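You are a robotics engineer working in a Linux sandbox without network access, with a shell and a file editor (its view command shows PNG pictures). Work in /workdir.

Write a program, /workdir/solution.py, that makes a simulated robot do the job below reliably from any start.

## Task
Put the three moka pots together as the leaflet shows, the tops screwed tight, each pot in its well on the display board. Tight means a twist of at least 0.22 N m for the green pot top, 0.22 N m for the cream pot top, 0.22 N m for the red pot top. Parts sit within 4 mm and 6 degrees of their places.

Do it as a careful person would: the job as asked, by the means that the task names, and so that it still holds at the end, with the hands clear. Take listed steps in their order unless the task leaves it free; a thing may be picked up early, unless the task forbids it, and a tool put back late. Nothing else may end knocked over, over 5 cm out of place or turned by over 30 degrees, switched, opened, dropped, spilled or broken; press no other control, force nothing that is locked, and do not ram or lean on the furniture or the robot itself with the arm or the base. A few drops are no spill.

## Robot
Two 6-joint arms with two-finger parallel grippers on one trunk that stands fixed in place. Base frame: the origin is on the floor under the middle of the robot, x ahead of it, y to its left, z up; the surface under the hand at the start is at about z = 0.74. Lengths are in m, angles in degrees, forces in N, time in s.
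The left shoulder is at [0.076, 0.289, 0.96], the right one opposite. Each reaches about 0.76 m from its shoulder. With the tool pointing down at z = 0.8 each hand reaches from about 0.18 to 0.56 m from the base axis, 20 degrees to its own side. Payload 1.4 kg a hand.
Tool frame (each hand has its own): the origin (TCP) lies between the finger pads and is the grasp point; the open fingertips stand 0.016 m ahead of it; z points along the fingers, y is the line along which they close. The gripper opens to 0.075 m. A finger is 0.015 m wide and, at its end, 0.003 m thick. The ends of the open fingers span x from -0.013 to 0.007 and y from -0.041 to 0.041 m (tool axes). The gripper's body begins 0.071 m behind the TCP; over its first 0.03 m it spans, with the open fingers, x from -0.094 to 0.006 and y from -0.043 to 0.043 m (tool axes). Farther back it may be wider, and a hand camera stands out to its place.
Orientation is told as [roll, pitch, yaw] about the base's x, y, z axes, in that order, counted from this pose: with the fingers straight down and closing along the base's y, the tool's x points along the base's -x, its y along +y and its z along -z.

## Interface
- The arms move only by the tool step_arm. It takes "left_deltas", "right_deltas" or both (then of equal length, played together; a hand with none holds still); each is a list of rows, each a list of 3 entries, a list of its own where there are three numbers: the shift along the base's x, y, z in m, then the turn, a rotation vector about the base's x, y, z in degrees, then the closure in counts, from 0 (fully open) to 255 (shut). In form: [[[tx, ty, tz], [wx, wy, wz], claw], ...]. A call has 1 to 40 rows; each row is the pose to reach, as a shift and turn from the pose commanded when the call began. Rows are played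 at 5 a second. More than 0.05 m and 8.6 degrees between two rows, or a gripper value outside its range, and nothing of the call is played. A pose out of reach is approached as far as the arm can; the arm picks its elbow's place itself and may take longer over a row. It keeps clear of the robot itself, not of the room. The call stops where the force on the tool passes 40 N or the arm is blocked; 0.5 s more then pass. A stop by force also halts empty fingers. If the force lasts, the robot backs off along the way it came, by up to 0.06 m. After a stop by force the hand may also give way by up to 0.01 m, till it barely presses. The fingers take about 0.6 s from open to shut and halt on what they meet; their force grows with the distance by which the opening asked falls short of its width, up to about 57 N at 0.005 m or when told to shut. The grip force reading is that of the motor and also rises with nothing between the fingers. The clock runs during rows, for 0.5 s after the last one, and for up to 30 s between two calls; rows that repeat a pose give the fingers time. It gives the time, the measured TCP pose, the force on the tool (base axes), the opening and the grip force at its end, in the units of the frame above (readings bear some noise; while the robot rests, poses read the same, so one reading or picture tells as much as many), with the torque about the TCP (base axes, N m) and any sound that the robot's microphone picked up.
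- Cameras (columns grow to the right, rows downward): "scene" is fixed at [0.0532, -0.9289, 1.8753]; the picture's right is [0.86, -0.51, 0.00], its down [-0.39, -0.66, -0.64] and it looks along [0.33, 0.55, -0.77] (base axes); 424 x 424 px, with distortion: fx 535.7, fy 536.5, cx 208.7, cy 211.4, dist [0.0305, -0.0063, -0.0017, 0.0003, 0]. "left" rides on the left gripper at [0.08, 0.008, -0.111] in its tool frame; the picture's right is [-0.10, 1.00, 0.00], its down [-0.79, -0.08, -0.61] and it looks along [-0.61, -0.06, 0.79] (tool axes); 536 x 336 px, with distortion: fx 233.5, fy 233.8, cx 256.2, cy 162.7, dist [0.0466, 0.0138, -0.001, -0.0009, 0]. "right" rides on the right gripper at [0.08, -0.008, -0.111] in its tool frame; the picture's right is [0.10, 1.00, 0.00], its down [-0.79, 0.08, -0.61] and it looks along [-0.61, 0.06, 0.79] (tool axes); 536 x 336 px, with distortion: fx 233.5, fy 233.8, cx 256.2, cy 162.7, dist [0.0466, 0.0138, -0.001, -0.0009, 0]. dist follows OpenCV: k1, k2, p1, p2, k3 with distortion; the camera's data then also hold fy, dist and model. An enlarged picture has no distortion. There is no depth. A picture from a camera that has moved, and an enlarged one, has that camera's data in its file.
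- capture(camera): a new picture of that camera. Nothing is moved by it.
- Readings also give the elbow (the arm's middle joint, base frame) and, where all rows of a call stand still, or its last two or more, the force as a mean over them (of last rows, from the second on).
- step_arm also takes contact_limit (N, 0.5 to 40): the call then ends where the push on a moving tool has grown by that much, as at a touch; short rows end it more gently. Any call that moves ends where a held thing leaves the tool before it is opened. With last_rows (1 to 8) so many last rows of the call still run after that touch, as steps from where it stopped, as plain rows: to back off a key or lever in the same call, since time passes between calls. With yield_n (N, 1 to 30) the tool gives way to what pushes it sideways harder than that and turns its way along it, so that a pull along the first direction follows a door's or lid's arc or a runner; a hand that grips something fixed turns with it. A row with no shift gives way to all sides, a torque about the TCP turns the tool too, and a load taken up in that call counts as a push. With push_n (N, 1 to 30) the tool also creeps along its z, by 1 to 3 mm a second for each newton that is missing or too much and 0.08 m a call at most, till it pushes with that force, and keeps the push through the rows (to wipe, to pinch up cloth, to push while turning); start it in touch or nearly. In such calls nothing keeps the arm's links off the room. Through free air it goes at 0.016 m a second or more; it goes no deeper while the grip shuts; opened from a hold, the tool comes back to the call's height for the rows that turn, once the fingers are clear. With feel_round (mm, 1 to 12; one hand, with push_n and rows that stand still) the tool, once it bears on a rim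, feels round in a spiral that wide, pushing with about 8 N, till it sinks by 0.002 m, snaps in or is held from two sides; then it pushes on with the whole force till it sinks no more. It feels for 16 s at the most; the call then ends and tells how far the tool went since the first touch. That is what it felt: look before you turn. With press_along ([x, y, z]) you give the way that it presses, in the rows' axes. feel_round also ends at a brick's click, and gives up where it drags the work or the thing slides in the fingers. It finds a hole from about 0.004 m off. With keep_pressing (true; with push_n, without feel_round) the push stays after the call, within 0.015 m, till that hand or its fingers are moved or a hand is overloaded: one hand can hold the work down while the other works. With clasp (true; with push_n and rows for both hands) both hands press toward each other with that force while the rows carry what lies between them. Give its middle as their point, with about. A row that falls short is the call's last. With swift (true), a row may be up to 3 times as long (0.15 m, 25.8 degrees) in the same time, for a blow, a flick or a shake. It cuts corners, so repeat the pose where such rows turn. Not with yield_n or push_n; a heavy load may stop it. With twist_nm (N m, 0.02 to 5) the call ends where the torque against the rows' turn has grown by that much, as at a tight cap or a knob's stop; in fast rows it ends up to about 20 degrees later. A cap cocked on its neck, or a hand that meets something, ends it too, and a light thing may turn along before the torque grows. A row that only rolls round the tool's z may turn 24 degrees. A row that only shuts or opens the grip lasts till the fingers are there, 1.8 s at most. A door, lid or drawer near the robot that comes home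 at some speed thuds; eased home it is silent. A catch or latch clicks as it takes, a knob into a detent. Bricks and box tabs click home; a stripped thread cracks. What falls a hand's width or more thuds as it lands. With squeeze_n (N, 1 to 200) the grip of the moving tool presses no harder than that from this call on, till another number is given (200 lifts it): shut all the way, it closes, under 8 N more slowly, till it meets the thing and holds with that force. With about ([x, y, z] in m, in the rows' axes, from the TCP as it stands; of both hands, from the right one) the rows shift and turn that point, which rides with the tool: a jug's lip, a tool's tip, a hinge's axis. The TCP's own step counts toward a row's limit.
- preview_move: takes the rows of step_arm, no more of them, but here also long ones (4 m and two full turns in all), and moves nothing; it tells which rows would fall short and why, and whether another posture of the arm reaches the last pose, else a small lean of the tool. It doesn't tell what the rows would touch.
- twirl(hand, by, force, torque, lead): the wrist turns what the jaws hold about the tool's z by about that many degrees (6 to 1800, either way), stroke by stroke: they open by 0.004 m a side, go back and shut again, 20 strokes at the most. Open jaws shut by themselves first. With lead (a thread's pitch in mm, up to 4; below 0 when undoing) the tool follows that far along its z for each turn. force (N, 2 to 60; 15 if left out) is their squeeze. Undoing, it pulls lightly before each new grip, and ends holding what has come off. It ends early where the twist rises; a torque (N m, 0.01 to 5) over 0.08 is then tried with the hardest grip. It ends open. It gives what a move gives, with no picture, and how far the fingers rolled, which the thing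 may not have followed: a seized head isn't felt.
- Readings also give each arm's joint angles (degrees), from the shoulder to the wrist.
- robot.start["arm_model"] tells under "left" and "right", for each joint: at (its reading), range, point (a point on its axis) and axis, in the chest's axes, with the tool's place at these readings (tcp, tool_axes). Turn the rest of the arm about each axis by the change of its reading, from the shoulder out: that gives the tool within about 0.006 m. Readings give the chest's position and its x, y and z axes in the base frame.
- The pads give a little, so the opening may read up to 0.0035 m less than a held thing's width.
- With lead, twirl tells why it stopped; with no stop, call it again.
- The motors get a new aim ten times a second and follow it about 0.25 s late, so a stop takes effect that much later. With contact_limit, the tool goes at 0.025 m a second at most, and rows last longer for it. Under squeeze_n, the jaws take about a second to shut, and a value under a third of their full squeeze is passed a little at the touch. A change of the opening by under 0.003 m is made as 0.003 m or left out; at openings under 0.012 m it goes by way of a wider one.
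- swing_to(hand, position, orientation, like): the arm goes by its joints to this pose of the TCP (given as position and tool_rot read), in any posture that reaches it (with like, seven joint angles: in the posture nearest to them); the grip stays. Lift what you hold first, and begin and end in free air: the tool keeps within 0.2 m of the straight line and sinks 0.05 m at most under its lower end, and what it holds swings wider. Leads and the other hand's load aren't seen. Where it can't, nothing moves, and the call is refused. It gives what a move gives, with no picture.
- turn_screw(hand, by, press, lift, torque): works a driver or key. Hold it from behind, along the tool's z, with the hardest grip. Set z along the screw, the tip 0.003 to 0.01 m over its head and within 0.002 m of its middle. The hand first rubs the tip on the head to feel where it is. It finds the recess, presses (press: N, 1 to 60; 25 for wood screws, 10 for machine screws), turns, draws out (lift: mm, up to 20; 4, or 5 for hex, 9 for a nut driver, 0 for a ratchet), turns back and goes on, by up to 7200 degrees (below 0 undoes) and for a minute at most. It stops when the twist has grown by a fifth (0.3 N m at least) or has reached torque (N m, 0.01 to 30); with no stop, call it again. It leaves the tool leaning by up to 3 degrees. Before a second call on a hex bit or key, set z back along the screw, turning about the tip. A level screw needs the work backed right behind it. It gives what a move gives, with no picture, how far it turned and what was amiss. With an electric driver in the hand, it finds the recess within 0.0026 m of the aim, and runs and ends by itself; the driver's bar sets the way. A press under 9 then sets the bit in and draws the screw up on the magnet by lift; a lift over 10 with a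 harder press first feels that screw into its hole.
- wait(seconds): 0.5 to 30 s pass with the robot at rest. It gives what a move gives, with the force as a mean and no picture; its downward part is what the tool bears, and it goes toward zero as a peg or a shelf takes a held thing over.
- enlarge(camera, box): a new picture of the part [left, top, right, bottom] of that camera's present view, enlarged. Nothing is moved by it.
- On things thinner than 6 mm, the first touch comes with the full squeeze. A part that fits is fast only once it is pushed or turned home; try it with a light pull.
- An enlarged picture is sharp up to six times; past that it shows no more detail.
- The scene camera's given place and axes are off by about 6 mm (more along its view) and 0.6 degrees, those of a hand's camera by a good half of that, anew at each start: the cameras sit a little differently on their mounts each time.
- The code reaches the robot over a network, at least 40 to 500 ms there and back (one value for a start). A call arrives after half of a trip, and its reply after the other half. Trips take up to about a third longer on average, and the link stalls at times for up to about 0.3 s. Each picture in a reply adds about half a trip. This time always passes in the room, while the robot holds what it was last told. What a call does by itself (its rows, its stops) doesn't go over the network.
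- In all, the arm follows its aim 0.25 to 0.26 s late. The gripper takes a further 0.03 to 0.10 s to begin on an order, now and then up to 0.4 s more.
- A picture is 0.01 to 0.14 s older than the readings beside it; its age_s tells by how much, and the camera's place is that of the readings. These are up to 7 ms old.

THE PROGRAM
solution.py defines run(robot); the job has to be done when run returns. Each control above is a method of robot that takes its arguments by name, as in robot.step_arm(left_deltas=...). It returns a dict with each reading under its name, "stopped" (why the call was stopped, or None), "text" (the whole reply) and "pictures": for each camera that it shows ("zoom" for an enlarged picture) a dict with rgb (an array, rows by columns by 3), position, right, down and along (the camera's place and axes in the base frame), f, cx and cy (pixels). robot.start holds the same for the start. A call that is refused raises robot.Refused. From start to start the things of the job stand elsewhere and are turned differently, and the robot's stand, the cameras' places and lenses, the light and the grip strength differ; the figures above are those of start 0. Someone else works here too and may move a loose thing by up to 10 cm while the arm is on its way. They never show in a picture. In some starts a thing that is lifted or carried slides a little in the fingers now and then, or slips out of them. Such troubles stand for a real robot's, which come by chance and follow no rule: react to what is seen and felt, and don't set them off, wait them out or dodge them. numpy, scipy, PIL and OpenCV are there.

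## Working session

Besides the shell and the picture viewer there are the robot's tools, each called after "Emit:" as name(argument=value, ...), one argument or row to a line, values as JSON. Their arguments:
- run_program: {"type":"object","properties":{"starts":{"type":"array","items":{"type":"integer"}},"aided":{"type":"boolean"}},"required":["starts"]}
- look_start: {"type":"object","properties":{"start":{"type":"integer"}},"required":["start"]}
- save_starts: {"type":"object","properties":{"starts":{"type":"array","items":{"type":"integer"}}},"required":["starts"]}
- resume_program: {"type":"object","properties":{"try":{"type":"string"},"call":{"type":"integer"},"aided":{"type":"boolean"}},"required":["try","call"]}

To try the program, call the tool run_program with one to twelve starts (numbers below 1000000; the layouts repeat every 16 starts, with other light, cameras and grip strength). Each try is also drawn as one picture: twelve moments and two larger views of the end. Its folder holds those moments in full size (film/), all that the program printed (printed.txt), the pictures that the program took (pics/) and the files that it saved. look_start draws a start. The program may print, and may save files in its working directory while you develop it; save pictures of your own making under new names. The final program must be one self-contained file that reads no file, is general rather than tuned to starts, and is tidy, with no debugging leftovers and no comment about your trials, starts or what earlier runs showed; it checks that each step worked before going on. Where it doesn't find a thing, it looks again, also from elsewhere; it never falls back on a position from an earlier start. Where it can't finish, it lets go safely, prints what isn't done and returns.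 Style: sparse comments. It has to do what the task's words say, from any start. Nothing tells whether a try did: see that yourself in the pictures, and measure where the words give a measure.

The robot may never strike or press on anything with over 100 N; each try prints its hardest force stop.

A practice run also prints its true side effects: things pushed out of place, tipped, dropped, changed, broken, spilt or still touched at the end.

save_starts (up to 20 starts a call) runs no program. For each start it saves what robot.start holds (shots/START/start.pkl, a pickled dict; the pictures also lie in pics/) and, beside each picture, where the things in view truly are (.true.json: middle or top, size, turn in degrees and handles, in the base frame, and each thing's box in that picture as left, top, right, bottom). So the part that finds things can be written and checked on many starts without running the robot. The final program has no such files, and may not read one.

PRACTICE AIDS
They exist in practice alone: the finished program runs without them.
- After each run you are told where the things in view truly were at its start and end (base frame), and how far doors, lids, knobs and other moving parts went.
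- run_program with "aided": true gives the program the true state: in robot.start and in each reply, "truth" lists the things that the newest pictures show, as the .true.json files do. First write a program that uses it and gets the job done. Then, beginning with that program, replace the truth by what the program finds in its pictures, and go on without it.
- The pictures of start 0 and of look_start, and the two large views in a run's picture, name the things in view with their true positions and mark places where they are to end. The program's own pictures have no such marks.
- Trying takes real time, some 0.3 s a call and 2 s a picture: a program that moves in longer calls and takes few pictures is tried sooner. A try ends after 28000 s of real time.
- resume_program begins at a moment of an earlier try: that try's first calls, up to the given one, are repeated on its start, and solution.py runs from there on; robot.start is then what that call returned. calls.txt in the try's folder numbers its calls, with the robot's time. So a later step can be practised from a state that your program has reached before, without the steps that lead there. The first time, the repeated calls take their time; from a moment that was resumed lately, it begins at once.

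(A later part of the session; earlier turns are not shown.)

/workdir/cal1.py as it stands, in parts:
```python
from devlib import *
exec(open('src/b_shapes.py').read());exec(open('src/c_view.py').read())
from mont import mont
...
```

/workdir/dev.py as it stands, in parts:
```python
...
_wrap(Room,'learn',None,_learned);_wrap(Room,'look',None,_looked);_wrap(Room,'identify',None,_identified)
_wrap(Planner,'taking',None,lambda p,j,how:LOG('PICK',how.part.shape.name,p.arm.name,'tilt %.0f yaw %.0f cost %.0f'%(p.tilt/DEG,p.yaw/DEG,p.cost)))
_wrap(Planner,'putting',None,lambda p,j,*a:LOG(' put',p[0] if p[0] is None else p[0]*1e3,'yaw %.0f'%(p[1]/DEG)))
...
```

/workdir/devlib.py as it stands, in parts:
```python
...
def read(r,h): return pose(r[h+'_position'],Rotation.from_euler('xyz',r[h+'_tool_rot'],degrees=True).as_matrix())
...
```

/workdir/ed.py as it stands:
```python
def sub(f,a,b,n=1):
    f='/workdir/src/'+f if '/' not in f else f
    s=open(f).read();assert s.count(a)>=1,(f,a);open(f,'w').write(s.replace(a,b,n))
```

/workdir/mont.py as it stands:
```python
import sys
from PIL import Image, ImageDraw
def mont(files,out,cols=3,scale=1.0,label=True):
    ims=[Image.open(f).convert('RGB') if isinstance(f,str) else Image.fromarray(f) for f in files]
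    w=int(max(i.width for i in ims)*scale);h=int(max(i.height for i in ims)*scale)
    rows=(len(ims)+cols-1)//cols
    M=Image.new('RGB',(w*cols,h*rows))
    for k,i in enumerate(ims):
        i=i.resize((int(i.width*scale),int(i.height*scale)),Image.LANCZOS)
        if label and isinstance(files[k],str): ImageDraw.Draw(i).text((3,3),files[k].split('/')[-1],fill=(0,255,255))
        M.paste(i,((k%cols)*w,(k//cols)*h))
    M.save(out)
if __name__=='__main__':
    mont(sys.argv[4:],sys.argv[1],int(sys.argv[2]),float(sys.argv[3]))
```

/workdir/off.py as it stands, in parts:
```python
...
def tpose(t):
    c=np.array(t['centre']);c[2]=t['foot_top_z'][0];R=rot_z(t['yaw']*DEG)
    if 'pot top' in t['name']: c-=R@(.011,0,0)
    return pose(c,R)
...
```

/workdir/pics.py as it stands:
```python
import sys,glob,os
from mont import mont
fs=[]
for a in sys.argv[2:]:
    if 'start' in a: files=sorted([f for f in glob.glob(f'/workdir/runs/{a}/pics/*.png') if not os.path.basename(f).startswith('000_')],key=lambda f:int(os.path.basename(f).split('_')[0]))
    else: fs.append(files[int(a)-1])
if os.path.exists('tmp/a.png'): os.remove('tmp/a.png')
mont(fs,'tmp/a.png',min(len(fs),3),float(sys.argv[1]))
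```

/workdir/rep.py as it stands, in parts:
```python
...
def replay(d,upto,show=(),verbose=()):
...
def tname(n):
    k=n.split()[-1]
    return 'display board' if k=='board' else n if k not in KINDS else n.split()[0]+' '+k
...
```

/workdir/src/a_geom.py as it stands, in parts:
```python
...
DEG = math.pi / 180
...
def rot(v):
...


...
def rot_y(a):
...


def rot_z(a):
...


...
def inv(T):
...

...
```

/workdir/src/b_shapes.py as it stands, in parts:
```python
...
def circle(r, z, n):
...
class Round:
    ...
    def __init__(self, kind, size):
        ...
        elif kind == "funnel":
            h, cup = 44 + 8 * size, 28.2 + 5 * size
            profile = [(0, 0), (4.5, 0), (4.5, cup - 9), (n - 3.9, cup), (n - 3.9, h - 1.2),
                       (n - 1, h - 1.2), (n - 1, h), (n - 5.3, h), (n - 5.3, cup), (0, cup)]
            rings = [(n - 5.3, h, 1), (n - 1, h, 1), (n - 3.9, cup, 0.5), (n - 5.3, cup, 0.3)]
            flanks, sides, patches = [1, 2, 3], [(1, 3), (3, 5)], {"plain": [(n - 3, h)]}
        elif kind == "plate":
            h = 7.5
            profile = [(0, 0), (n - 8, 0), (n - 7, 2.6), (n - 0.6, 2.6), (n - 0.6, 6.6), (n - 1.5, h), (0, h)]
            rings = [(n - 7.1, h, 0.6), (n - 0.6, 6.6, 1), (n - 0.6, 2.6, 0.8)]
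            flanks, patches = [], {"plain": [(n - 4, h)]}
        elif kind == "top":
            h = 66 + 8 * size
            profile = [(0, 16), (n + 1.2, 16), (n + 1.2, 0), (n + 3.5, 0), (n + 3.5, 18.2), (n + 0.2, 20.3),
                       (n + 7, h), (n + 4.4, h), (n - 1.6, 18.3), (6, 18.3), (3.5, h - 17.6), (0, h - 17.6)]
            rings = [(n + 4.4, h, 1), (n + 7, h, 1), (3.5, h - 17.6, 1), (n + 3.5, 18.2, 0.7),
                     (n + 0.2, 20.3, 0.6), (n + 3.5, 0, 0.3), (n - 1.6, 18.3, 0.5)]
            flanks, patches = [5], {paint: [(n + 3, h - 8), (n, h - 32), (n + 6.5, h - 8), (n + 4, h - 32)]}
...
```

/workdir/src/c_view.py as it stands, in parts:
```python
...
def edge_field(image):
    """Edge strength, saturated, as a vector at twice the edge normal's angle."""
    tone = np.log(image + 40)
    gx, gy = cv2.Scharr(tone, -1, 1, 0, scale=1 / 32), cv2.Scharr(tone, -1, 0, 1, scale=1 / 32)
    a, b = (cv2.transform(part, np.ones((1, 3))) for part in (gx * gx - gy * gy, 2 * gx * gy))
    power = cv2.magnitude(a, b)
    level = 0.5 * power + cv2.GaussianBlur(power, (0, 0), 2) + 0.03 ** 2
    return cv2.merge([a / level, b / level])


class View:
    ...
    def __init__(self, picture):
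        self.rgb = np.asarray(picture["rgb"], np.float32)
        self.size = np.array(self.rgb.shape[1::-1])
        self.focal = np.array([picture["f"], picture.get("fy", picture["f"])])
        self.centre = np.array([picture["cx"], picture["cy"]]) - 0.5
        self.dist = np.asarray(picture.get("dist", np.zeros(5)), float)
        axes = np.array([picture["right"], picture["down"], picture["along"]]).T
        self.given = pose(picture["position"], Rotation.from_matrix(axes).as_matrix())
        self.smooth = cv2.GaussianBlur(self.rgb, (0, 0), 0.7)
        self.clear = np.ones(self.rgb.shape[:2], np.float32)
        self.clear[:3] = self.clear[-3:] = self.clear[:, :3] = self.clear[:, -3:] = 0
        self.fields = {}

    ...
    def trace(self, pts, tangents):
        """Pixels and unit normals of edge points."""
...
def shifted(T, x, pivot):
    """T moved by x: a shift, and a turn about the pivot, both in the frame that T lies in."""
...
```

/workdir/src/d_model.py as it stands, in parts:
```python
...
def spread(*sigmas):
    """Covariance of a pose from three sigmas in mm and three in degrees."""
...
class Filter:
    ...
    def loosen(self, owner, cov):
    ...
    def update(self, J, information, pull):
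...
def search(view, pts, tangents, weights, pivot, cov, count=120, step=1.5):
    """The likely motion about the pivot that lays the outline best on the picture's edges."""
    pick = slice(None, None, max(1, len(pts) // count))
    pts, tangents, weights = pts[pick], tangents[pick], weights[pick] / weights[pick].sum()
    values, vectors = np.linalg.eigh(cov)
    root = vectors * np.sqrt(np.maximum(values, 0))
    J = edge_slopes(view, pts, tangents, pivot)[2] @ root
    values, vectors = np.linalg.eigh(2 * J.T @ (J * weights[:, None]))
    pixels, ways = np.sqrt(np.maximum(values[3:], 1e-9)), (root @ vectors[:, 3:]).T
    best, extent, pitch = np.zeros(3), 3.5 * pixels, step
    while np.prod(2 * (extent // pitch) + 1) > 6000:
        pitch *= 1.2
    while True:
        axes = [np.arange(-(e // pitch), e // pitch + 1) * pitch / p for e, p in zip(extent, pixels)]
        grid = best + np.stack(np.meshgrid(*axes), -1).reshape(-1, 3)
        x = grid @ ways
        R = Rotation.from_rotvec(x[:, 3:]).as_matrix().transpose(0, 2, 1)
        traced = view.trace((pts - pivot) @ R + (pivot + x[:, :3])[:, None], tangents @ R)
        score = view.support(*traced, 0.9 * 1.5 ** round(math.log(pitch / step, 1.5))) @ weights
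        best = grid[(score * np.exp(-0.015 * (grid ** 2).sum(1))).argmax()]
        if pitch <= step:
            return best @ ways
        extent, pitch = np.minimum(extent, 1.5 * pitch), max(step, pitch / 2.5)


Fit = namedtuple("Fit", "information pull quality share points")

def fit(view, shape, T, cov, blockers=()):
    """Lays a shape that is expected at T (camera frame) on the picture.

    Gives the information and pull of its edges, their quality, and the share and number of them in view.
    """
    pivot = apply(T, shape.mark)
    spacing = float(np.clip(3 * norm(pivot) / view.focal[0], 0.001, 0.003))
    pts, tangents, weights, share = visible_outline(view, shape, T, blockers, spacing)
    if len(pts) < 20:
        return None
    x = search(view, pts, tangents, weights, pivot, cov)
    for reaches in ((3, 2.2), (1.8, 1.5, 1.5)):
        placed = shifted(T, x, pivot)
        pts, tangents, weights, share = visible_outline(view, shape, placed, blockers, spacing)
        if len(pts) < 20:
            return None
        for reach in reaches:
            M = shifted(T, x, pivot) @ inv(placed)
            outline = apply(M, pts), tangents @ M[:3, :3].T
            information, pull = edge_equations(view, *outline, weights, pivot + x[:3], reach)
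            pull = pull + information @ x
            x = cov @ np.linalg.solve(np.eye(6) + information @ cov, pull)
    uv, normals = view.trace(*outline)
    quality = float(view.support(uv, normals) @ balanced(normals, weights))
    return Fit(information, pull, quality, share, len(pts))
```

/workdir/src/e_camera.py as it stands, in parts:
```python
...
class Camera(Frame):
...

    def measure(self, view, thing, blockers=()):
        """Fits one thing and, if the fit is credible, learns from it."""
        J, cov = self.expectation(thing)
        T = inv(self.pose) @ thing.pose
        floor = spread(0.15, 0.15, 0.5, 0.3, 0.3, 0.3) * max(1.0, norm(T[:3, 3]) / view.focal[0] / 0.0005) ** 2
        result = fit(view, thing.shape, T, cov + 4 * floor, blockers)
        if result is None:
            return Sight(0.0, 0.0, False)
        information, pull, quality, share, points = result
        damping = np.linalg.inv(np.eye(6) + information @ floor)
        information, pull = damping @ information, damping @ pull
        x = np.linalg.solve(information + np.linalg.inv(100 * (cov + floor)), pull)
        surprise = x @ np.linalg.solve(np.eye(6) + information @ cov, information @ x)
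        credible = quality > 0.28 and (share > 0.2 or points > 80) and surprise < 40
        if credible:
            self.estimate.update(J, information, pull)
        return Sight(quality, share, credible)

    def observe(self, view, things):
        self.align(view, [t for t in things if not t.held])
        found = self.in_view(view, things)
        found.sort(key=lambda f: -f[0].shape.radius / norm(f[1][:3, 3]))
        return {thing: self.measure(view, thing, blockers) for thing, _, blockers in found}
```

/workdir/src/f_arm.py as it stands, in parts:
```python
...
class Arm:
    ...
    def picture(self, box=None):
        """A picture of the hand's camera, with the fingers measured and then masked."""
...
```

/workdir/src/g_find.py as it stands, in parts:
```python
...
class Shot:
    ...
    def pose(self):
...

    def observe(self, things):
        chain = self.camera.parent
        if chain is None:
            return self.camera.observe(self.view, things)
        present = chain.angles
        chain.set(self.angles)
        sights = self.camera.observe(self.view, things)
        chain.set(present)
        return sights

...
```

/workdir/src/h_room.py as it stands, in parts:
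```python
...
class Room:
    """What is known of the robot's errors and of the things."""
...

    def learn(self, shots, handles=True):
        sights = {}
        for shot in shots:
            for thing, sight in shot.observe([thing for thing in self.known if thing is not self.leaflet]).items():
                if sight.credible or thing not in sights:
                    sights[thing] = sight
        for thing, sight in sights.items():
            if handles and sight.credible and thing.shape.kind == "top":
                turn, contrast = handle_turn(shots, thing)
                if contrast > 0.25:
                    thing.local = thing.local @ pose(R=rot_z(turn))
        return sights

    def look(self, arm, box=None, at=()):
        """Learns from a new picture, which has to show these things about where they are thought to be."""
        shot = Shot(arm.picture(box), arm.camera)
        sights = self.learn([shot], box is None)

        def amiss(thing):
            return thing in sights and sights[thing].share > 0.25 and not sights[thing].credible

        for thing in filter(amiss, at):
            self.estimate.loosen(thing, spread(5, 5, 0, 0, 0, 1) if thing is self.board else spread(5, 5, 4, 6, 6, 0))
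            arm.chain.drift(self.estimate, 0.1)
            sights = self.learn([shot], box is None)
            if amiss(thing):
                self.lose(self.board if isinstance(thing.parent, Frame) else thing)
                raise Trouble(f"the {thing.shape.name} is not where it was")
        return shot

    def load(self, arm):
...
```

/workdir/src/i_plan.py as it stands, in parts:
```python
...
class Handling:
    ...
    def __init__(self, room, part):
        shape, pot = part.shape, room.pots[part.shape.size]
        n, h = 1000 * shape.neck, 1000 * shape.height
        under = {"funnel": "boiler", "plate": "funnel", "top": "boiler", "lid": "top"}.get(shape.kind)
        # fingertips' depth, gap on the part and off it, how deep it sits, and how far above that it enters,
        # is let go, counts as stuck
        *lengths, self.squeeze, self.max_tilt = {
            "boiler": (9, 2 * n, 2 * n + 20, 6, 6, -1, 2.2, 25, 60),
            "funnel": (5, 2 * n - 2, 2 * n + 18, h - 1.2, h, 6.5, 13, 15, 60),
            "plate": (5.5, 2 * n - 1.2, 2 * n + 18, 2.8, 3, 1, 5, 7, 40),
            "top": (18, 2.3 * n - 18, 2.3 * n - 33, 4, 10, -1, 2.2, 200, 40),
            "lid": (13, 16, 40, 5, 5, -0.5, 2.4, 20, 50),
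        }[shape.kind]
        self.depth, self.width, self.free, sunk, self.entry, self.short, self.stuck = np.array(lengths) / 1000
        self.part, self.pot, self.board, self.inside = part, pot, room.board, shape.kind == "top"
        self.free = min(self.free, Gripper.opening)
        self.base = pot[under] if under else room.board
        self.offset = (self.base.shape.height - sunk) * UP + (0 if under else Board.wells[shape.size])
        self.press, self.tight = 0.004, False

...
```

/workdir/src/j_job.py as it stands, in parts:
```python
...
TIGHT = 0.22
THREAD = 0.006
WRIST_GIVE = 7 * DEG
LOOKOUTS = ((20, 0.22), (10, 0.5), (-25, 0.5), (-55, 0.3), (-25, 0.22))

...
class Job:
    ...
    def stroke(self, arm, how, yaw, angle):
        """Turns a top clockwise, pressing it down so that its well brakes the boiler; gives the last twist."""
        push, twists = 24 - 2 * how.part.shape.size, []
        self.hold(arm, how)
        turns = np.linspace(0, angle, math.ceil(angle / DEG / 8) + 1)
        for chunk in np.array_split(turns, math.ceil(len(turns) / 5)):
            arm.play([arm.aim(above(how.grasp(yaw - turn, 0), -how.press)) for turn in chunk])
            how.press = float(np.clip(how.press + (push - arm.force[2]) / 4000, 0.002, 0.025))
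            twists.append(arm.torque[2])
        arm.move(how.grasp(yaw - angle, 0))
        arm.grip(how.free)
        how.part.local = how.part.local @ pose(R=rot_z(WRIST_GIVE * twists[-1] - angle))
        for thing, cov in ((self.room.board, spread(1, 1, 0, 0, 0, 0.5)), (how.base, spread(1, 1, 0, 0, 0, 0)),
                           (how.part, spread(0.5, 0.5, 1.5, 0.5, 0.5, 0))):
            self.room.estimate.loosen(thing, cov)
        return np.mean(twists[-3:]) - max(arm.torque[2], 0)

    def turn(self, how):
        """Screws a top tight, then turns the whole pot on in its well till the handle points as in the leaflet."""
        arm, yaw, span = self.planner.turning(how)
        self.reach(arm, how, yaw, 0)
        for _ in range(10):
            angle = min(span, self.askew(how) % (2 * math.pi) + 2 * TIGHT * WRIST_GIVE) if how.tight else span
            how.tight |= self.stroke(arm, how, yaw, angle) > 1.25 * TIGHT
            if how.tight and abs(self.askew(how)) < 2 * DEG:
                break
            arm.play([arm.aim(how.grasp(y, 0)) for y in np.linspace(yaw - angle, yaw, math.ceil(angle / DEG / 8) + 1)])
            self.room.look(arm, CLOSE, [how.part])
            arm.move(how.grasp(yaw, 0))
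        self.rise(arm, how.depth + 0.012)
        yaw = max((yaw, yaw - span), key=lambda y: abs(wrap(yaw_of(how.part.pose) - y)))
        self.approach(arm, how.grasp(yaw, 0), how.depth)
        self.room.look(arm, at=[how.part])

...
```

```bash
cd /workdir && cat > tmp/e.py <<'E'
import sys;sys.path.insert(0,'/workdir')
from ed import sub
sub('j_job.py','WRIST_GIVE * twists[-1] - angle','-angle')
sub('j_job.py',' + 2 * TIGHT * WRIST_GIVE','')
sub('j_job.py','WRIST_GIVE = 7 * DEG\n','')
sub('d_model.py','''    best, extent, pitch = np.zeros(3)''','''
    def support(x):
        R = Rotation.from_rotvec(x[:, 3:]).as_matrix().transpose(0, 2, 1)
        traced = view.trace((pts - pivot) @ R + (pivot + x[:, :3])[:, None], tangents @ R)
        return view.support(*traced, 0.9 * 1.5 ** round(math.log(pitch / step, 1.5))) @ weights

    best, extent, pitch = np.zeros(3)''')
sub('d_model.py','''        x = grid @ ways
        R = Rotation.from_rotvec(x[:, 3:]).as_matrix().transpose(0, 2, 1)
        traced = view.trace((pts - pivot) @ R + (pivot + x[:, :3])[:, None], tangents @ R)
        score = view.support(*traced, 0.9 * 1.5 ** round(math.log(pitch / step, 1.5))) @ weights
''','''        score = np.concatenate([support(x) for x in np.array_split(grid @ ways, 1 + len(grid) // 100)])
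''')
sub('c_view.py','''    tone = np.log(image + 40)
    gx, gy = cv2.Scharr(tone, -1, 1, 0, scale=1 / 32), cv2.Scharr(tone, -1, 0, 1, scale=1 / 32)
    a, b = (cv2.transform(part, np.ones((1, 3))) for part in (gx * gx - gy * gy, 2 * gx * gy))
''','''    a = b = 0
    for channel in range(3):
        tone = np.log(image[..., channel] + 40)
        gx, gy = cv2.Scharr(tone, -1, 1, 0, scale=1 / 32), cv2.Scharr(tone, -1, 0, 1, scale=1 / 32)
        a, b = a + gx * gx - gy * gy, b + 2 * gx * gy
''')
sub('c_view.py','''np.asarray(picture["rgb"], np.float32)''','''np.asarray(picture["rgb"], np.uint8)''')
sub('c_view.py','''cv2.GaussianBlur(self.rgb, ''','''cv2.GaussianBlur(self.rgb.astype(np.float32), ''')
E
python tmp/e.py; python tmp/mem.py 020_start35 32;  awk '/PICK medium funnel/{f=1} /PICK small funnel/{f=0} /PICK medium plate/{f=1} /PICK small plate/{f=0} f' runs/023_start46/log.txt | sed 's/  */ /g' | cut -c1-160;  sed -n '/PICK medium boiler/,/retrieve/p' runs/023_start53/log.txt | head -14| sed 's/  */ /g' | cut -c1-160; python pics.py 0.8 023_start46 55 58 73 023_start48 26 27 023_start53 30
```

```text
import (103, 96)
__init__ (132, 132) 0.0s 
overview (276, 191) 1.7s [1572 1625]
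leaflet_guess (276, 189) 0.3s 
leaflet_guess (276, 189) 0.3s 
board_guesses (298, 298) 0.8s 
identify (299, 300) 8.5s 
leaflet_guess (411, 335) 0.5s 
leaflet_guess (451, 335) 3.9s 
board_guesses (470, 335) 1.8s 
identify (470, 341) 60.8s 
(470, 312) 17
#130 p49 t240 PICK medium funnel left tilt 20 yaw -18 cost 21
#134 p50 t247 see 0.72 1.00 medium funnel [ 567.6 131. 740.7] tilt 0.1 | err [ 3.6 1. 0.7] tilt 0 yaw -149 
#137 p51 t251 see 0.76 1.00 medium funnel [ 567.9 131. 740.5] tilt 0.1 | err [ 3.9 1. 0.5] tilt 0 yaw -149 
#138 p51 t253 creep miss [-0.1 -0.8 0.1] l lag [ 0.6 -1.1 2.6] -0.1 F [ 0.8 0.1 1.6] Tz 0.01 gap 71.8
#139 p51 t254 creep miss [ 0.1 -0. -0.6] l lag [ 0.7 -1.1 2. ] -0.1 F [ 1.1 -0.8 2.1] Tz -0.04 gap 71.8
#140 p51 t257 hold -1.0 l lag [ 1.3 -0.8 -0.3] -0.0 F [ 8.5 -2.4 -0.6] Tz -0.03 gap 51.0
#141 p51 t258 put None yaw -43
#143 p52 t261 see 0.66 0.85 medium funnel [ 395.4 130.5 899.6] tilt 0.9 | err [ 4.4 -0.5 -1.4] tilt 1 yaw -174 slid [ 1.1 0.4 -1. 0.2 -0.9]
#143 p52 t261 see 0.60 0.93 medium boiler [ 343.2 39.7 751.8] tilt 0.2 yaw -66 | err [ 3.2 2.7 -0.2] tilt 0 yaw -82 
#145 p53 t263 see 0.71 0.85 medium funnel [ 330.4 48.8 873.4] tilt 0.3 | err [ 5.4 -0.2 -1.6] tilt 1 yaw -175 slid [ 1.4 0.4 -1.4 0.4 -1.3]
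#148 p54 t267 see 0.73 0.87 medium funnel [ 341.4 40.1 826.7] tilt 0.3 | err [ 4.4 1.1 -0.3] tilt 1 yaw -175 slid [ 0.8 0.4 -0.3 0.5 -1. ]
#149 p54 t270 creep miss [ 0.4 -0.3 0.6] l lag [-0.3 -0.5 1.2] -0.1 F [-1.7 -0.6 1.9] Tz 0.05 gap 51.0
#150 p54 t273 creep miss [ 2.5 -3.6 2.4] l lag [ 2.3 -4.1 3.8] -0.1 F [-1.2 0.9 6.2] Tz -0.03 gap 51.0
#153 p55 t276 see 0.31 0.91 medium funnel [ 347.2 36.3 763.1] tilt 7.2 | err [12.2 -4.7 1.1] tilt 19 yaw -174 
#153 p55 t276 NOT SEATED medium funnel [-1.8 -0.6 2. ] 7.5 base medium boiler [ 343.8 39.9 751.5] tilt 0.4 yaw -66 | err [ 4.8 1.9 -0.5] tilt 0 yaw -83
#156 p56 t280 see 0.31 0.91 medium funnel [ 346.2 34.8 765.2] tilt 8.4 | err [11.2 -6.2 3.2] tilt 19 yaw -174 
#156 p56 t280 NOT SEATED medium funnel [-1.6 -2.8 4. ] 8.6 base medium boiler [ 343.7 39.9 751.4] tilt 0.4 yaw -66 | err [ 4.7 1.9 -0.6] tilt 0 yaw -83
#156 p56 t280 EVENT press home
#158 p57 t283 see 0.37 0.98 medium funnel [ 346.4 35.7 765. ] tilt 8.4 | err [11.4 -5.3 3. ] tilt 19 yaw -174 
#161 p57 t290 creep miss [ 0.6 0.2 2.5] l lag [ 1. 0.8 4.1] 0.2 F [ 4.2 -2.5 9.4] Tz 0.02 gap 3.8
#164 p58 t293 see 0.41 0.96 medium funnel [ 343.7 39.3 760.9] tilt 0.8 | err [ 8.7 -1.7 -1.1] tilt 20 yaw -174 
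#164 p58 t293 seated medium funnel [-0.5 -0. 0.3] 1.0 base medium boiler [ 343.3 39.6 751.4] tilt 0.4 yaw -66 | err [ 4.3 1.6 -0.6] tilt 0 yaw -83
#211 p70 t374 PICK medium plate left tilt 0 yaw -124 cost 10
#214 p71 t386 see 0.84 1.00 medium plate [ 465.4 31.4 758.1] tilt 0.0 | err [ 4.4 1.4 0.1] tilt 0 yaw -90 
#217 p72 t390 see 0.89 1.00 medium plate [ 465.4 31.4 758. ] tilt 0.0 | err [ 4.4 1.4 0. ] tilt 0 yaw -90 
#218 p72 t392 creep miss [ 0.3 0.1 0.6] l lag [ 0.6 -1.1 2.2] 0.3 F [-0.5 -0.9 1.5] Tz -0.01 gap 71.8
#219 p72 t393 creep miss [-0.7 0.9 -0.4] l lag [-0.1 -0.2 1.8] 0.3 F [-7.3 3.9 1.3] Tz 0.06 gap 71.8
#220 p72 t396 hold -1.8 l lag [ 0.1 -0.3 0.5] 0.1 F [-2.1 0.6 0.7] Tz 0.00 gap 51.0
#221 p72 t397 put None yaw -42
#223 p73 t401 see 0.52 0.81 medium plate [ 413.7 109.8 901.7] tilt 1.9 | err [ 4.7 -0.2 -1.3] tilt 0 yaw -9 slid [ 1.4 -1.2 -1.3 0.7 1.7]
#223 p73 t401 see 0.35 0.91 medium funnel [ 344.4 39.8 761. ] tilt 0.3 | err [ 9.4 -1.2 -1. ] tilt 20 yaw -174 
#225 p74 t403 see 0.52 0.82 medium plate [ 346.5 42.2 873.5] tilt 1.3 | err [ 6.5 -0.8 -3.5] tilt 1 yaw -9 slid [ 2. -1.1 -2.6 -0. -0. ]
#228 p75 t407 see 0.69 0.85 medium plate [ 345.4 41.1 828.8] tilt 1.7 | err [ 5.4 0.1 -3.2] tilt 0 yaw -9 slid [ 1.4 -1. -2. 0.8 -1.6]
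#229 p75 t410 creep miss [-0.1 -0.3 -1.2] l lag [ 0.7 -0.1 1.3] -0.1 F [-5.3 5.2 0.5] Tz 0.03 gap 51.0
#230 p75 t411 creep miss [ 0. 0.1 0.9] l lag [ 0.7 -0.1 2.1] 0.0 F [-1.3 0.5 2.9] Tz 0.01 gap 51.0
#233 p76 t414 see 0.67 0.98 medium plate [ 344.2 39.1 809.7] tilt 0.5 | err [ 4.2 2.1 -0.3] tilt 0 yaw -7 
#233 p76 t414 seated medium plate [ 1.9 -1. -0.5] 0.3 base medium funnel [ 343.1 41. 760.9] tilt 0.3 | err [ 3.1 2. -0.1] tilt 0 yaw -176
#58 p28 t114 PICK medium boiler left tilt 15 yaw -32 cost 17
#61 p29 t120 see 0.70 1.00 medium boiler [ 306.8 143.8 739.8] tilt 0.0 yaw -0 | err [ 0.8 -14.2 -0.2] tilt 0 yaw -88 
#61 p29 t120 credible 7 doubt ['cream top 0.28']
#64 p30 t124 see 0.93 1.00 medium boiler [ 306.8 143.7 739.8] tilt 0.0 yaw -0 | err [ 0.8 -14.3 -0.2] tilt 0 yaw -88 
#65 p30 t126 creep miss [ 0.2 0.1 -1.3] l lag [-0.1 0.3 1. ] 0.4 F [ 0.8 -0.7 2.2] Tz 0.02 gap 75.1
#66 p30 t127 creep miss [ 0.4 0.3 0. ] l lag [ 0.2 0.6 1. ] 0.3 F [ 0.6 0.3 2.7] Tz 0.04 gap 75.1
#67 p30 t129 hold -0.4 l lag [ 0. 0.5 0.7] 0.2 F [-1.2 -0.3 3. ] Tz -0.03 gap 53.6
#68 p30 t131 put None yaw -56
#70 p30 t134 EVENT {'stopped': 'stopped in row 4 (left hand): the held thing left the tool; the commanded pose is now the measured one', 'stopped in row 4 (left
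#70 p30 t134 TROUBLE in play stopped in row 4 (left hand): the held thing left the tool; the commanded pose is now the measured one
#70 p30 t134 RECOVER
#72 p30 t137 FIND medium boiler
#74 p31 t138 credible 11 doubt []
#76 p32 t140 credible 9 doubt []
```

View /workdir/tmp/a.png

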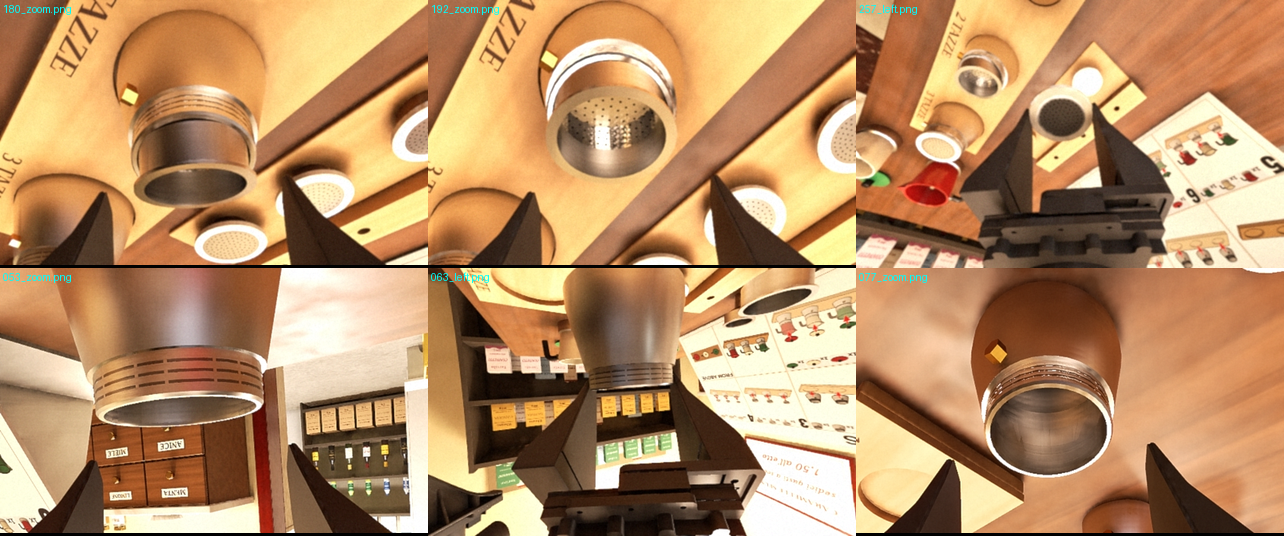

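```bash
cd /workdir && cat > stats.py <<'E'
import sys,glob,re,numpy as np,collections
from off import rot_z,rot_y,DEG
np.set_printoptions(precision=1,suppress=True)
V=lambda s:np.array(s.split(),float)
A=collections.defaultdict(list);Q=collections.defaultdict(list);G=collections.defaultdict(list)
for d in sys.argv[1:]:
  for f in sorted(glob.glob(f'runs/{d}*/log.txt')):
    for b in open(f).read().split('PICK ')[1:]:
        L=b.split('\n');w=L[0].split();kind=w[1];tilt=float(w[4])
        m=re.search(r'put None yaw (\S+)',b);S=[l for l in L if ' see ' in l]
        if not m or len(S)<7 or 'slid' not in S[5] or 'TROUBLE' in b: continue
        for n,i in (('far',0),('near',1),('held',2),('base',3),('held2',4),('heldC',5),('after',6)): Q[kind,n].append(float(S[i].split()[4]))
        G[kind].append(float(re.search(r'hold (\S+)',b).group(1)))
        R=rot_z(float(m.group(1))*DEG);e=lambda l:V(re.search(r'err \[(.*?)\]',l).group(1))
        sl=[l for l in L if 'eated' in l or 'SEATED' in l]
        err=R.T@(e(S[5])-e(S[3]));slid=rot_y(-tilt*DEG)@V(re.search(r'slid \[(.*?)\]',S[5]).group(1))[:3]
        miss=R.T@V(re.findall(r'miss \[(.*?)\]',b)[3])
        A[kind].append([*err,*(err-slid),*miss])
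for k,v in A.items():
    v=np.array(v);print(k,len(v),'err mean',v[:,:3].mean(0),'sd',v[:,:3].std(0),'| unslid',v[:,3:6].mean(0),v[:,3:6].std(0),'| miss',v[:,6:].mean(0),v[:,6:].std(0),'gap',min(G[k]),max(G[k]))
    print('   ',*['%s %.2f/%.2f/%.2f'%(n,*np.percentile(q,(0,10,50))) for (kk,n),q in Q.items() if kk==k])
E
python stats.py 023
```

```text
boiler 27 err mean [-0.3 -0.2  0.4] sd [1.3 0.7 1. ] | unslid [-0.2 -0.2  0.4] [1.6 0.8 1.4] | miss [ 0.2 -0.1  1.2] [0.8 0.5 0.9] gap -1.1 -0.3
    far 0.55/0.60/0.64 near 0.28/0.74/0.84 held 0.36/0.54/0.62 base 0.86/0.93/0.97 held2 0.48/0.55/0.63 heldC 0.45/0.56/0.74 after 0.50/0.71/0.77
funnel 27 err mean [ 0.6 -0.2  0.2] sd [0.9 0.5 0.5] | unslid [-0.1 -0.  -0.5] [1.  0.6 0.8] | miss [ 0.6 -0.2  1.1] [0.9 0.5 0.9] gap -1.3 -0.7
    far 0.64/0.70/0.79 near 0.71/0.77/0.83 held 0.62/0.67/0.75 base 0.55/0.60/0.67 held2 0.52/0.65/0.77 heldC 0.73/0.75/0.85 after 0.31/0.72/0.81
plate 27 err mean [ 1.  -0.2 -1.4] sd [1.1 0.6 0.6] | unslid [-0.6 -0.2 -0.3] [1.4 0.7 0.8] | miss [0.3 0.1 0.8] [0.5 0.4 0.8] gap -2.6 -1.2
    far 0.71/0.76/0.88 near 0.79/0.81/0.89 held 0.51/0.57/0.77 base 0.35/0.55/0.68 held2 0.46/0.51/0.79 heldC 0.60/0.70/0.87 after 0.60/0.63/0.81
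top 27 err mean [-0.1  0.2 -0. ] sd [0.5 0.6 0.7] | unslid [-0.1  0.2  0. ] [0.7 0.8 0.7] | miss [ 0.  -0.2  1. ] [0.6 0.4 0.5] gap -0.3 3.7
    far 0.60/0.60/0.67 near 0.63/0.72/0.78 held 0.55/0.57/0.68 base 0.41/0.56/0.63 held2 0.55/0.57/0.68 heldC 0.66/0.68/0.74 after 0.67/0.71/0.76
lid 27 err mean [ 0.2 -0.2  1.1] sd [0.7 0.6 1. ] | unslid [ 0.3 -0.1  1.2] [1.  0.7 1.2] | miss [ 0.2 -0.1  0.6] [0.8 0.5 0.7] gap -1.3 -0.9
    far 0.75/0.85/0.91 near 0.79/0.88/0.95 held 0.57/0.68/0.78 base 0.56/0.58/0.63 held2 0.56/0.68/0.80 heldC 0.70/0.75/0.83 after 0.74/0.80/0.86
```

```bash
cd /workdir && cat > calls.py <<'E'
import sys,pickle,numpy as np
st,rec=pickle.load(open(f'/workdir/runs/{sys.argv[1]}/rec.pkl','rb'))
for i in range(int(sys.argv[2]),int(sys.argv[3])+1):
    k,kw,r=rec[i-1];s=''
    if k=='step_arm':
        h='left' if 'left_deltas' in kw else 'right';rows=kw[h+'_deltas']
        s=f"{h[0]} n{len(rows)} claw {rows[-1][2]} {np.round(np.array(r[h+'_position'])*1e3).astype(int).tolist()} {r[h+'_tool_rot']} F{r[h+'_contact_force']} gap {r[h+'_finger_gap']} gf {r[h+'_gripper_force']} {(r['stopped'] or '')[:18]} {r.get('heard') or ''}"
    print(i,k[:4],s,*[(x['centre'],x['tilt']) for x in r.get('truth') or () if len(sys.argv)>4 and all(w in x['name'] for w in sys.argv[4:])])
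E
python calls.py 023_start53 66 74 medium boiler
```

```text
66 step l n2 claw 3 [306, 164, 804] [-1.1, -11.1, -31.7] F[0.6, 0.3, 2.7] gap 0.0751 gf 0.1   ([0.306, 0.158, 0.77], 0)
67 step l n1 claw 255 [305, 164, 803] [-1.1, -11.1, -31.8] F[-1.2, -0.3, 3.0] gap 0.0536 gf 21.8   ([0.306, 0.157, 0.77], 0)
68 step l n3 claw 255 [305, 163, 822] [-1.1, -10.8, -31.8] F[-0.6, 0.3, -4.0] gap 0.0536 gf 21.9   ([0.305, 0.157, 0.788], 0)
69 step l n1 claw 255 [305, 164, 841] [-1.1, -10.8, -31.8] F[0.3, 0.1, -4.8] gap 0.0536 gf 21.6   ([0.305, 0.158, 0.807], 0)
70 step l n8 claw 255 [372, 89, 881] [-1.4, -11.5, -41.2] F[-1.2, 0.6, 0.5] gap 0.0285 gf 0.0 stopped in row 4 (  ([0.364, 0.137, 0.77], 0)
71 step l n1 claw 3 [372, 89, 881] [-1.4, -11.5, -41.1] F[0.0, -0.1, -0.8] gap 0.0747 gf 0.0   ([0.364, 0.137, 0.77], 0)
72 step l n4 claw 3 [372, 89, 908] [-1.4, -11.4, -41.2] F[0.8, 0.1, -3.1] gap 0.0747 gf 0.1   ([0.364, 0.137, 0.77], 0)
73 step l n2 claw 0 [365, 95, 961] [-1.5, -1.4, -36.9] F[-6.0, 3.4, -2.4] gap 0.0747 gf 0.0   ([0.364, 0.137, 0.77], 0)
74 capt  ([0.364, 0.137, 0.77], 0)
```

```bash
cd /workdir
cat > tmp/e.py <<'E'
import sys,re;sys.path.insert(0,'/workdir')
from ed import sub
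sub('b_shapes.py','[(n - 7.1, h, 0.6), (n - 0.6, 6.6, 1), (n - 0.6, 2.6, 0.8)]','[(n - 7.2, h, 0.6), (n - 0.9, 6.6, 1), (n - 0.9, 2.6, 0.8)]')
sub('b_shapes.py','(n - 0.6, 2.6), (n - 0.6, 6.6), (n - 1.5, h)','(n - 0.9, 2.6), (n - 0.9, 6.6), (n - 1.8, h)')
sub('i_plan.py','(5.5, 2 * n - 1.2,','(5.5, 2 * n - 1.8,')
sub('i_plan.py','6.5, 13, 15, 60)','6.5, 13, 22, 60)')
sub('d_model.py','"information pull quality share points"','"information pull quality share points pose"')
sub('d_model.py','share, len(pts))','share, len(pts), shifted(T, x, pivot))')
sub('d_model.py','''their quality, and the share and number of them in view.''','''their quality, the share and number of them in view, and its pose.''')
open('/workdir/src/d_model.py','a').write('''

def tilted(T, mark):
    """The pose, and poses that are tilted all round about the mark."""
    tilts = [(0, 0, 0), *circle(10 * DEG, 0, 6)[0], *circle(20 * DEG, 0, 12)[0]]
    return [T @ pose(mark, rot(tilt)) @ pose(-mark) for tilt in tilts]
''')
sub('e_camera.py','''    def measure(self, view, thing, blockers=()):
        """Fits one thing and, if the fit is credible, learns from it."""''','''    def measure(self, view, thing, blockers=(), doubted=False):
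        """Fits one thing and, if the fit is credible, learns from it; a doubted one may have shifted or tilted."""''')
sub('e_camera.py','spread(0.15, 0.15, 0.5,','spread(0.15, 0.15, 0.9,')
sub('e_camera.py','''        information, pull, quality, share, points = result
''','''        information, pull, quality, share, points, _ = result
        if doubted and quality < 0.55 and isinstance(thing.shape, Round):
            fits = [fit(view, thing.shape, P, spread(4, 4, 4, 4, 4, 4), blockers) for P in tilted(T, thing.mark)]
            best = max([result] + [f for f in fits if f and f.share > 0.4], key=lambda f: f.quality)
            if best.quality > max(0.45, quality + 0.13):
                thing.local = thing.local @ inv(T) @ best.pose
                self.estimate.loosen(thing, spread(3, 3, 3, 4, 4, 2))
                return self.measure(view, thing, blockers)
''')
sub('e_camera.py','def observe(self, view, things):','def observe(self, view, things, doubted):')
sub('e_camera.py','self.measure(view, thing, blockers) for','self.measure(view, thing, blockers, thing in doubted) for')
sub('g_find.py','def observe(self, things):','def observe(self, things, doubted=()):')
sub('g_find.py','observe(self.view, things)','observe(self.view, things, doubted)',2)
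sub('h_room.py','''    def learn(self, shots, handles=True):
        sights = {}
        for shot in shots:
            for thing, sight in shot.observe([thing for thing in self.known if thing is not self.leaflet]).items():''','''    def learn(self, shots, doubted=(), handles=True):
        sights, things = {}, [thing for thing in self.known if thing is not self.leaflet]
        for shot in shots:
            for thing, sight in shot.observe(things, doubted).items():''')
sub('h_room.py','sights = self.learn([shot], box is None)','sights = self.learn([shot], at, box is None)')
sub('h_room.py','sights = self.learn([shot], box is None)','sights = self.learn([shot], (), box is None)')
E
python tmp/e.py; cat > t12.py <<'E'
from rep import *
import off
d=sys.argv[1];ps=list(map(int,sys.argv[2:]));look=Room.look;learn=Room.learn;S={}
def L(room,arm,box=None,at=()):
    t0=time.time();r=look(room,arm,box,at);R=room.robot
    if R.p in ps:
        for t in at:
            tr=[x for x in R.truth if tname(x['name'])==t.shape.name][0]
            print(R.p,t.shape.name,'q %.2f'%S[t].quality,'tilt %.0f'%(math.acos(t.pose[2,2])/DEG),tr['tilt'],(t.at-tpose(tr)[:3,3])*1e3,'%.1fs'%(time.time()-t0))
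    return r
Room.look=L
def LL(*a,**k): r=learn(*a,**k);S.update(r);return r
Room.learn=LL
replay(d,max(ps))
E
(python t12.py 023_start48 25 26 27 28 29 30 > tmp/o1.txt 2>&1 &) ; python t12.py 023_start46 54 55 56 57 58; cat tmp/o1.txt
```

```text
54 medium funnel q 0.73 tilt 0 1 [ 4.4   0.98 -0.2 ] 0.5s
55 medium funnel q 0.33 tilt 7 19 [11.53 -4.31  1.7 ] 3.2s
56 medium funnel q 0.66 tilt 18 19 [1.42 7.   8.83] 2.9s
57 medium funnel q 0.57 tilt 19 19 [-1.32  7.19 10.83] 0.4s
58 medium funnel q 0.43 tilt 2 20 [ 7.64 -2.76 -0.6 ] 3.2s
25 large boiler q 0.54 tilt 0 0 [ 6.41 19.44  0.01] 4.7s
26 large boiler q 0.54 tilt 0 0 [ 3.19 15.93  0.65] 3.8s
27 large boiler q 0.29 tilt 2 1 [-0.02 10.22  3.57] 5.6s
27 display board q 0.95 tilt 0 0 [1.57 9.6  0.27] 5.6s
28 large boiler q 0.32 tilt 3 1 [1.94 5.28 1.92] 4.8s
29 large boiler q 0.56 tilt 6 1 [ 4.45 12.69  5.34] 4.8s
large boiler: the large boiler slipped
Traceback (most recent call last):
  File "/workdir/t12.py", line 14, in <module>
    replay(d,max(ps))
    ~~~~~~^^^^^^^^^^^
  File "/workdir/rep.py", line 34, in replay
    try: job.work()
         ~~~~~~~~^^
  File "/workdir/src/j_job.py", line 278, in work
    self.attempt(Handling(room, pot[kind]), 3)
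    ~~~~~~~~~~~~^^^^^^^^^^^^^^^^^^^^^^^^^^^^^^
  File "/workdir/src/j_job.py", line 265, in attempt
    self.mount(how)
    ~~~~~~~~~~^^^^^
  File "/workdir/src/j_job.py", line 229, in mount
    self.find(thing, how)
    ~~~~~~~~~^^^^^^^^^^^^
  File "/workdir/src/j_job.py", line 68, in find
    room.retrieve([self.look_out(arm, heading + side / reach, reach + farther)
                   ~~~~~~~~~~~~~^^^^^^^^^^^^^^^^^^^^^^^^^^^^^^^^^^^^^^^^^^^^^^
  File "/workdir/src/j_job.py", line 50, in look_out
    return self.room.look(arm)
           ~~~~~~~~~~~~~~^^^^^
  File "/workdir/t12.py", line 5, in L
    t0=time.time();r=look(room,arm,box,at);R=room.robot
                     ~~~~^^^^^^^^^^^^^^^^^
  File "/workdir/src/h_room.py", line 102, in look
    shot = Shot(arm.picture(box), arm.camera)
                ~~~~~~~~~~~^^^^^
  File "/workdir/src/f_arm.py", line 45, in picture
    view = self.camera.picture(box)
  File "/workdir/src/e_camera.py", line 19, in picture
    return View(self.robot.capture(camera=self.name)["pictures"][self.name])
                ~~~~~~~~~~~~~~~~~~~~~~~~~~~~~~~~~~~~~~~~~~~~~~~~^^^^^^^^^^^
KeyError: 'right'
```

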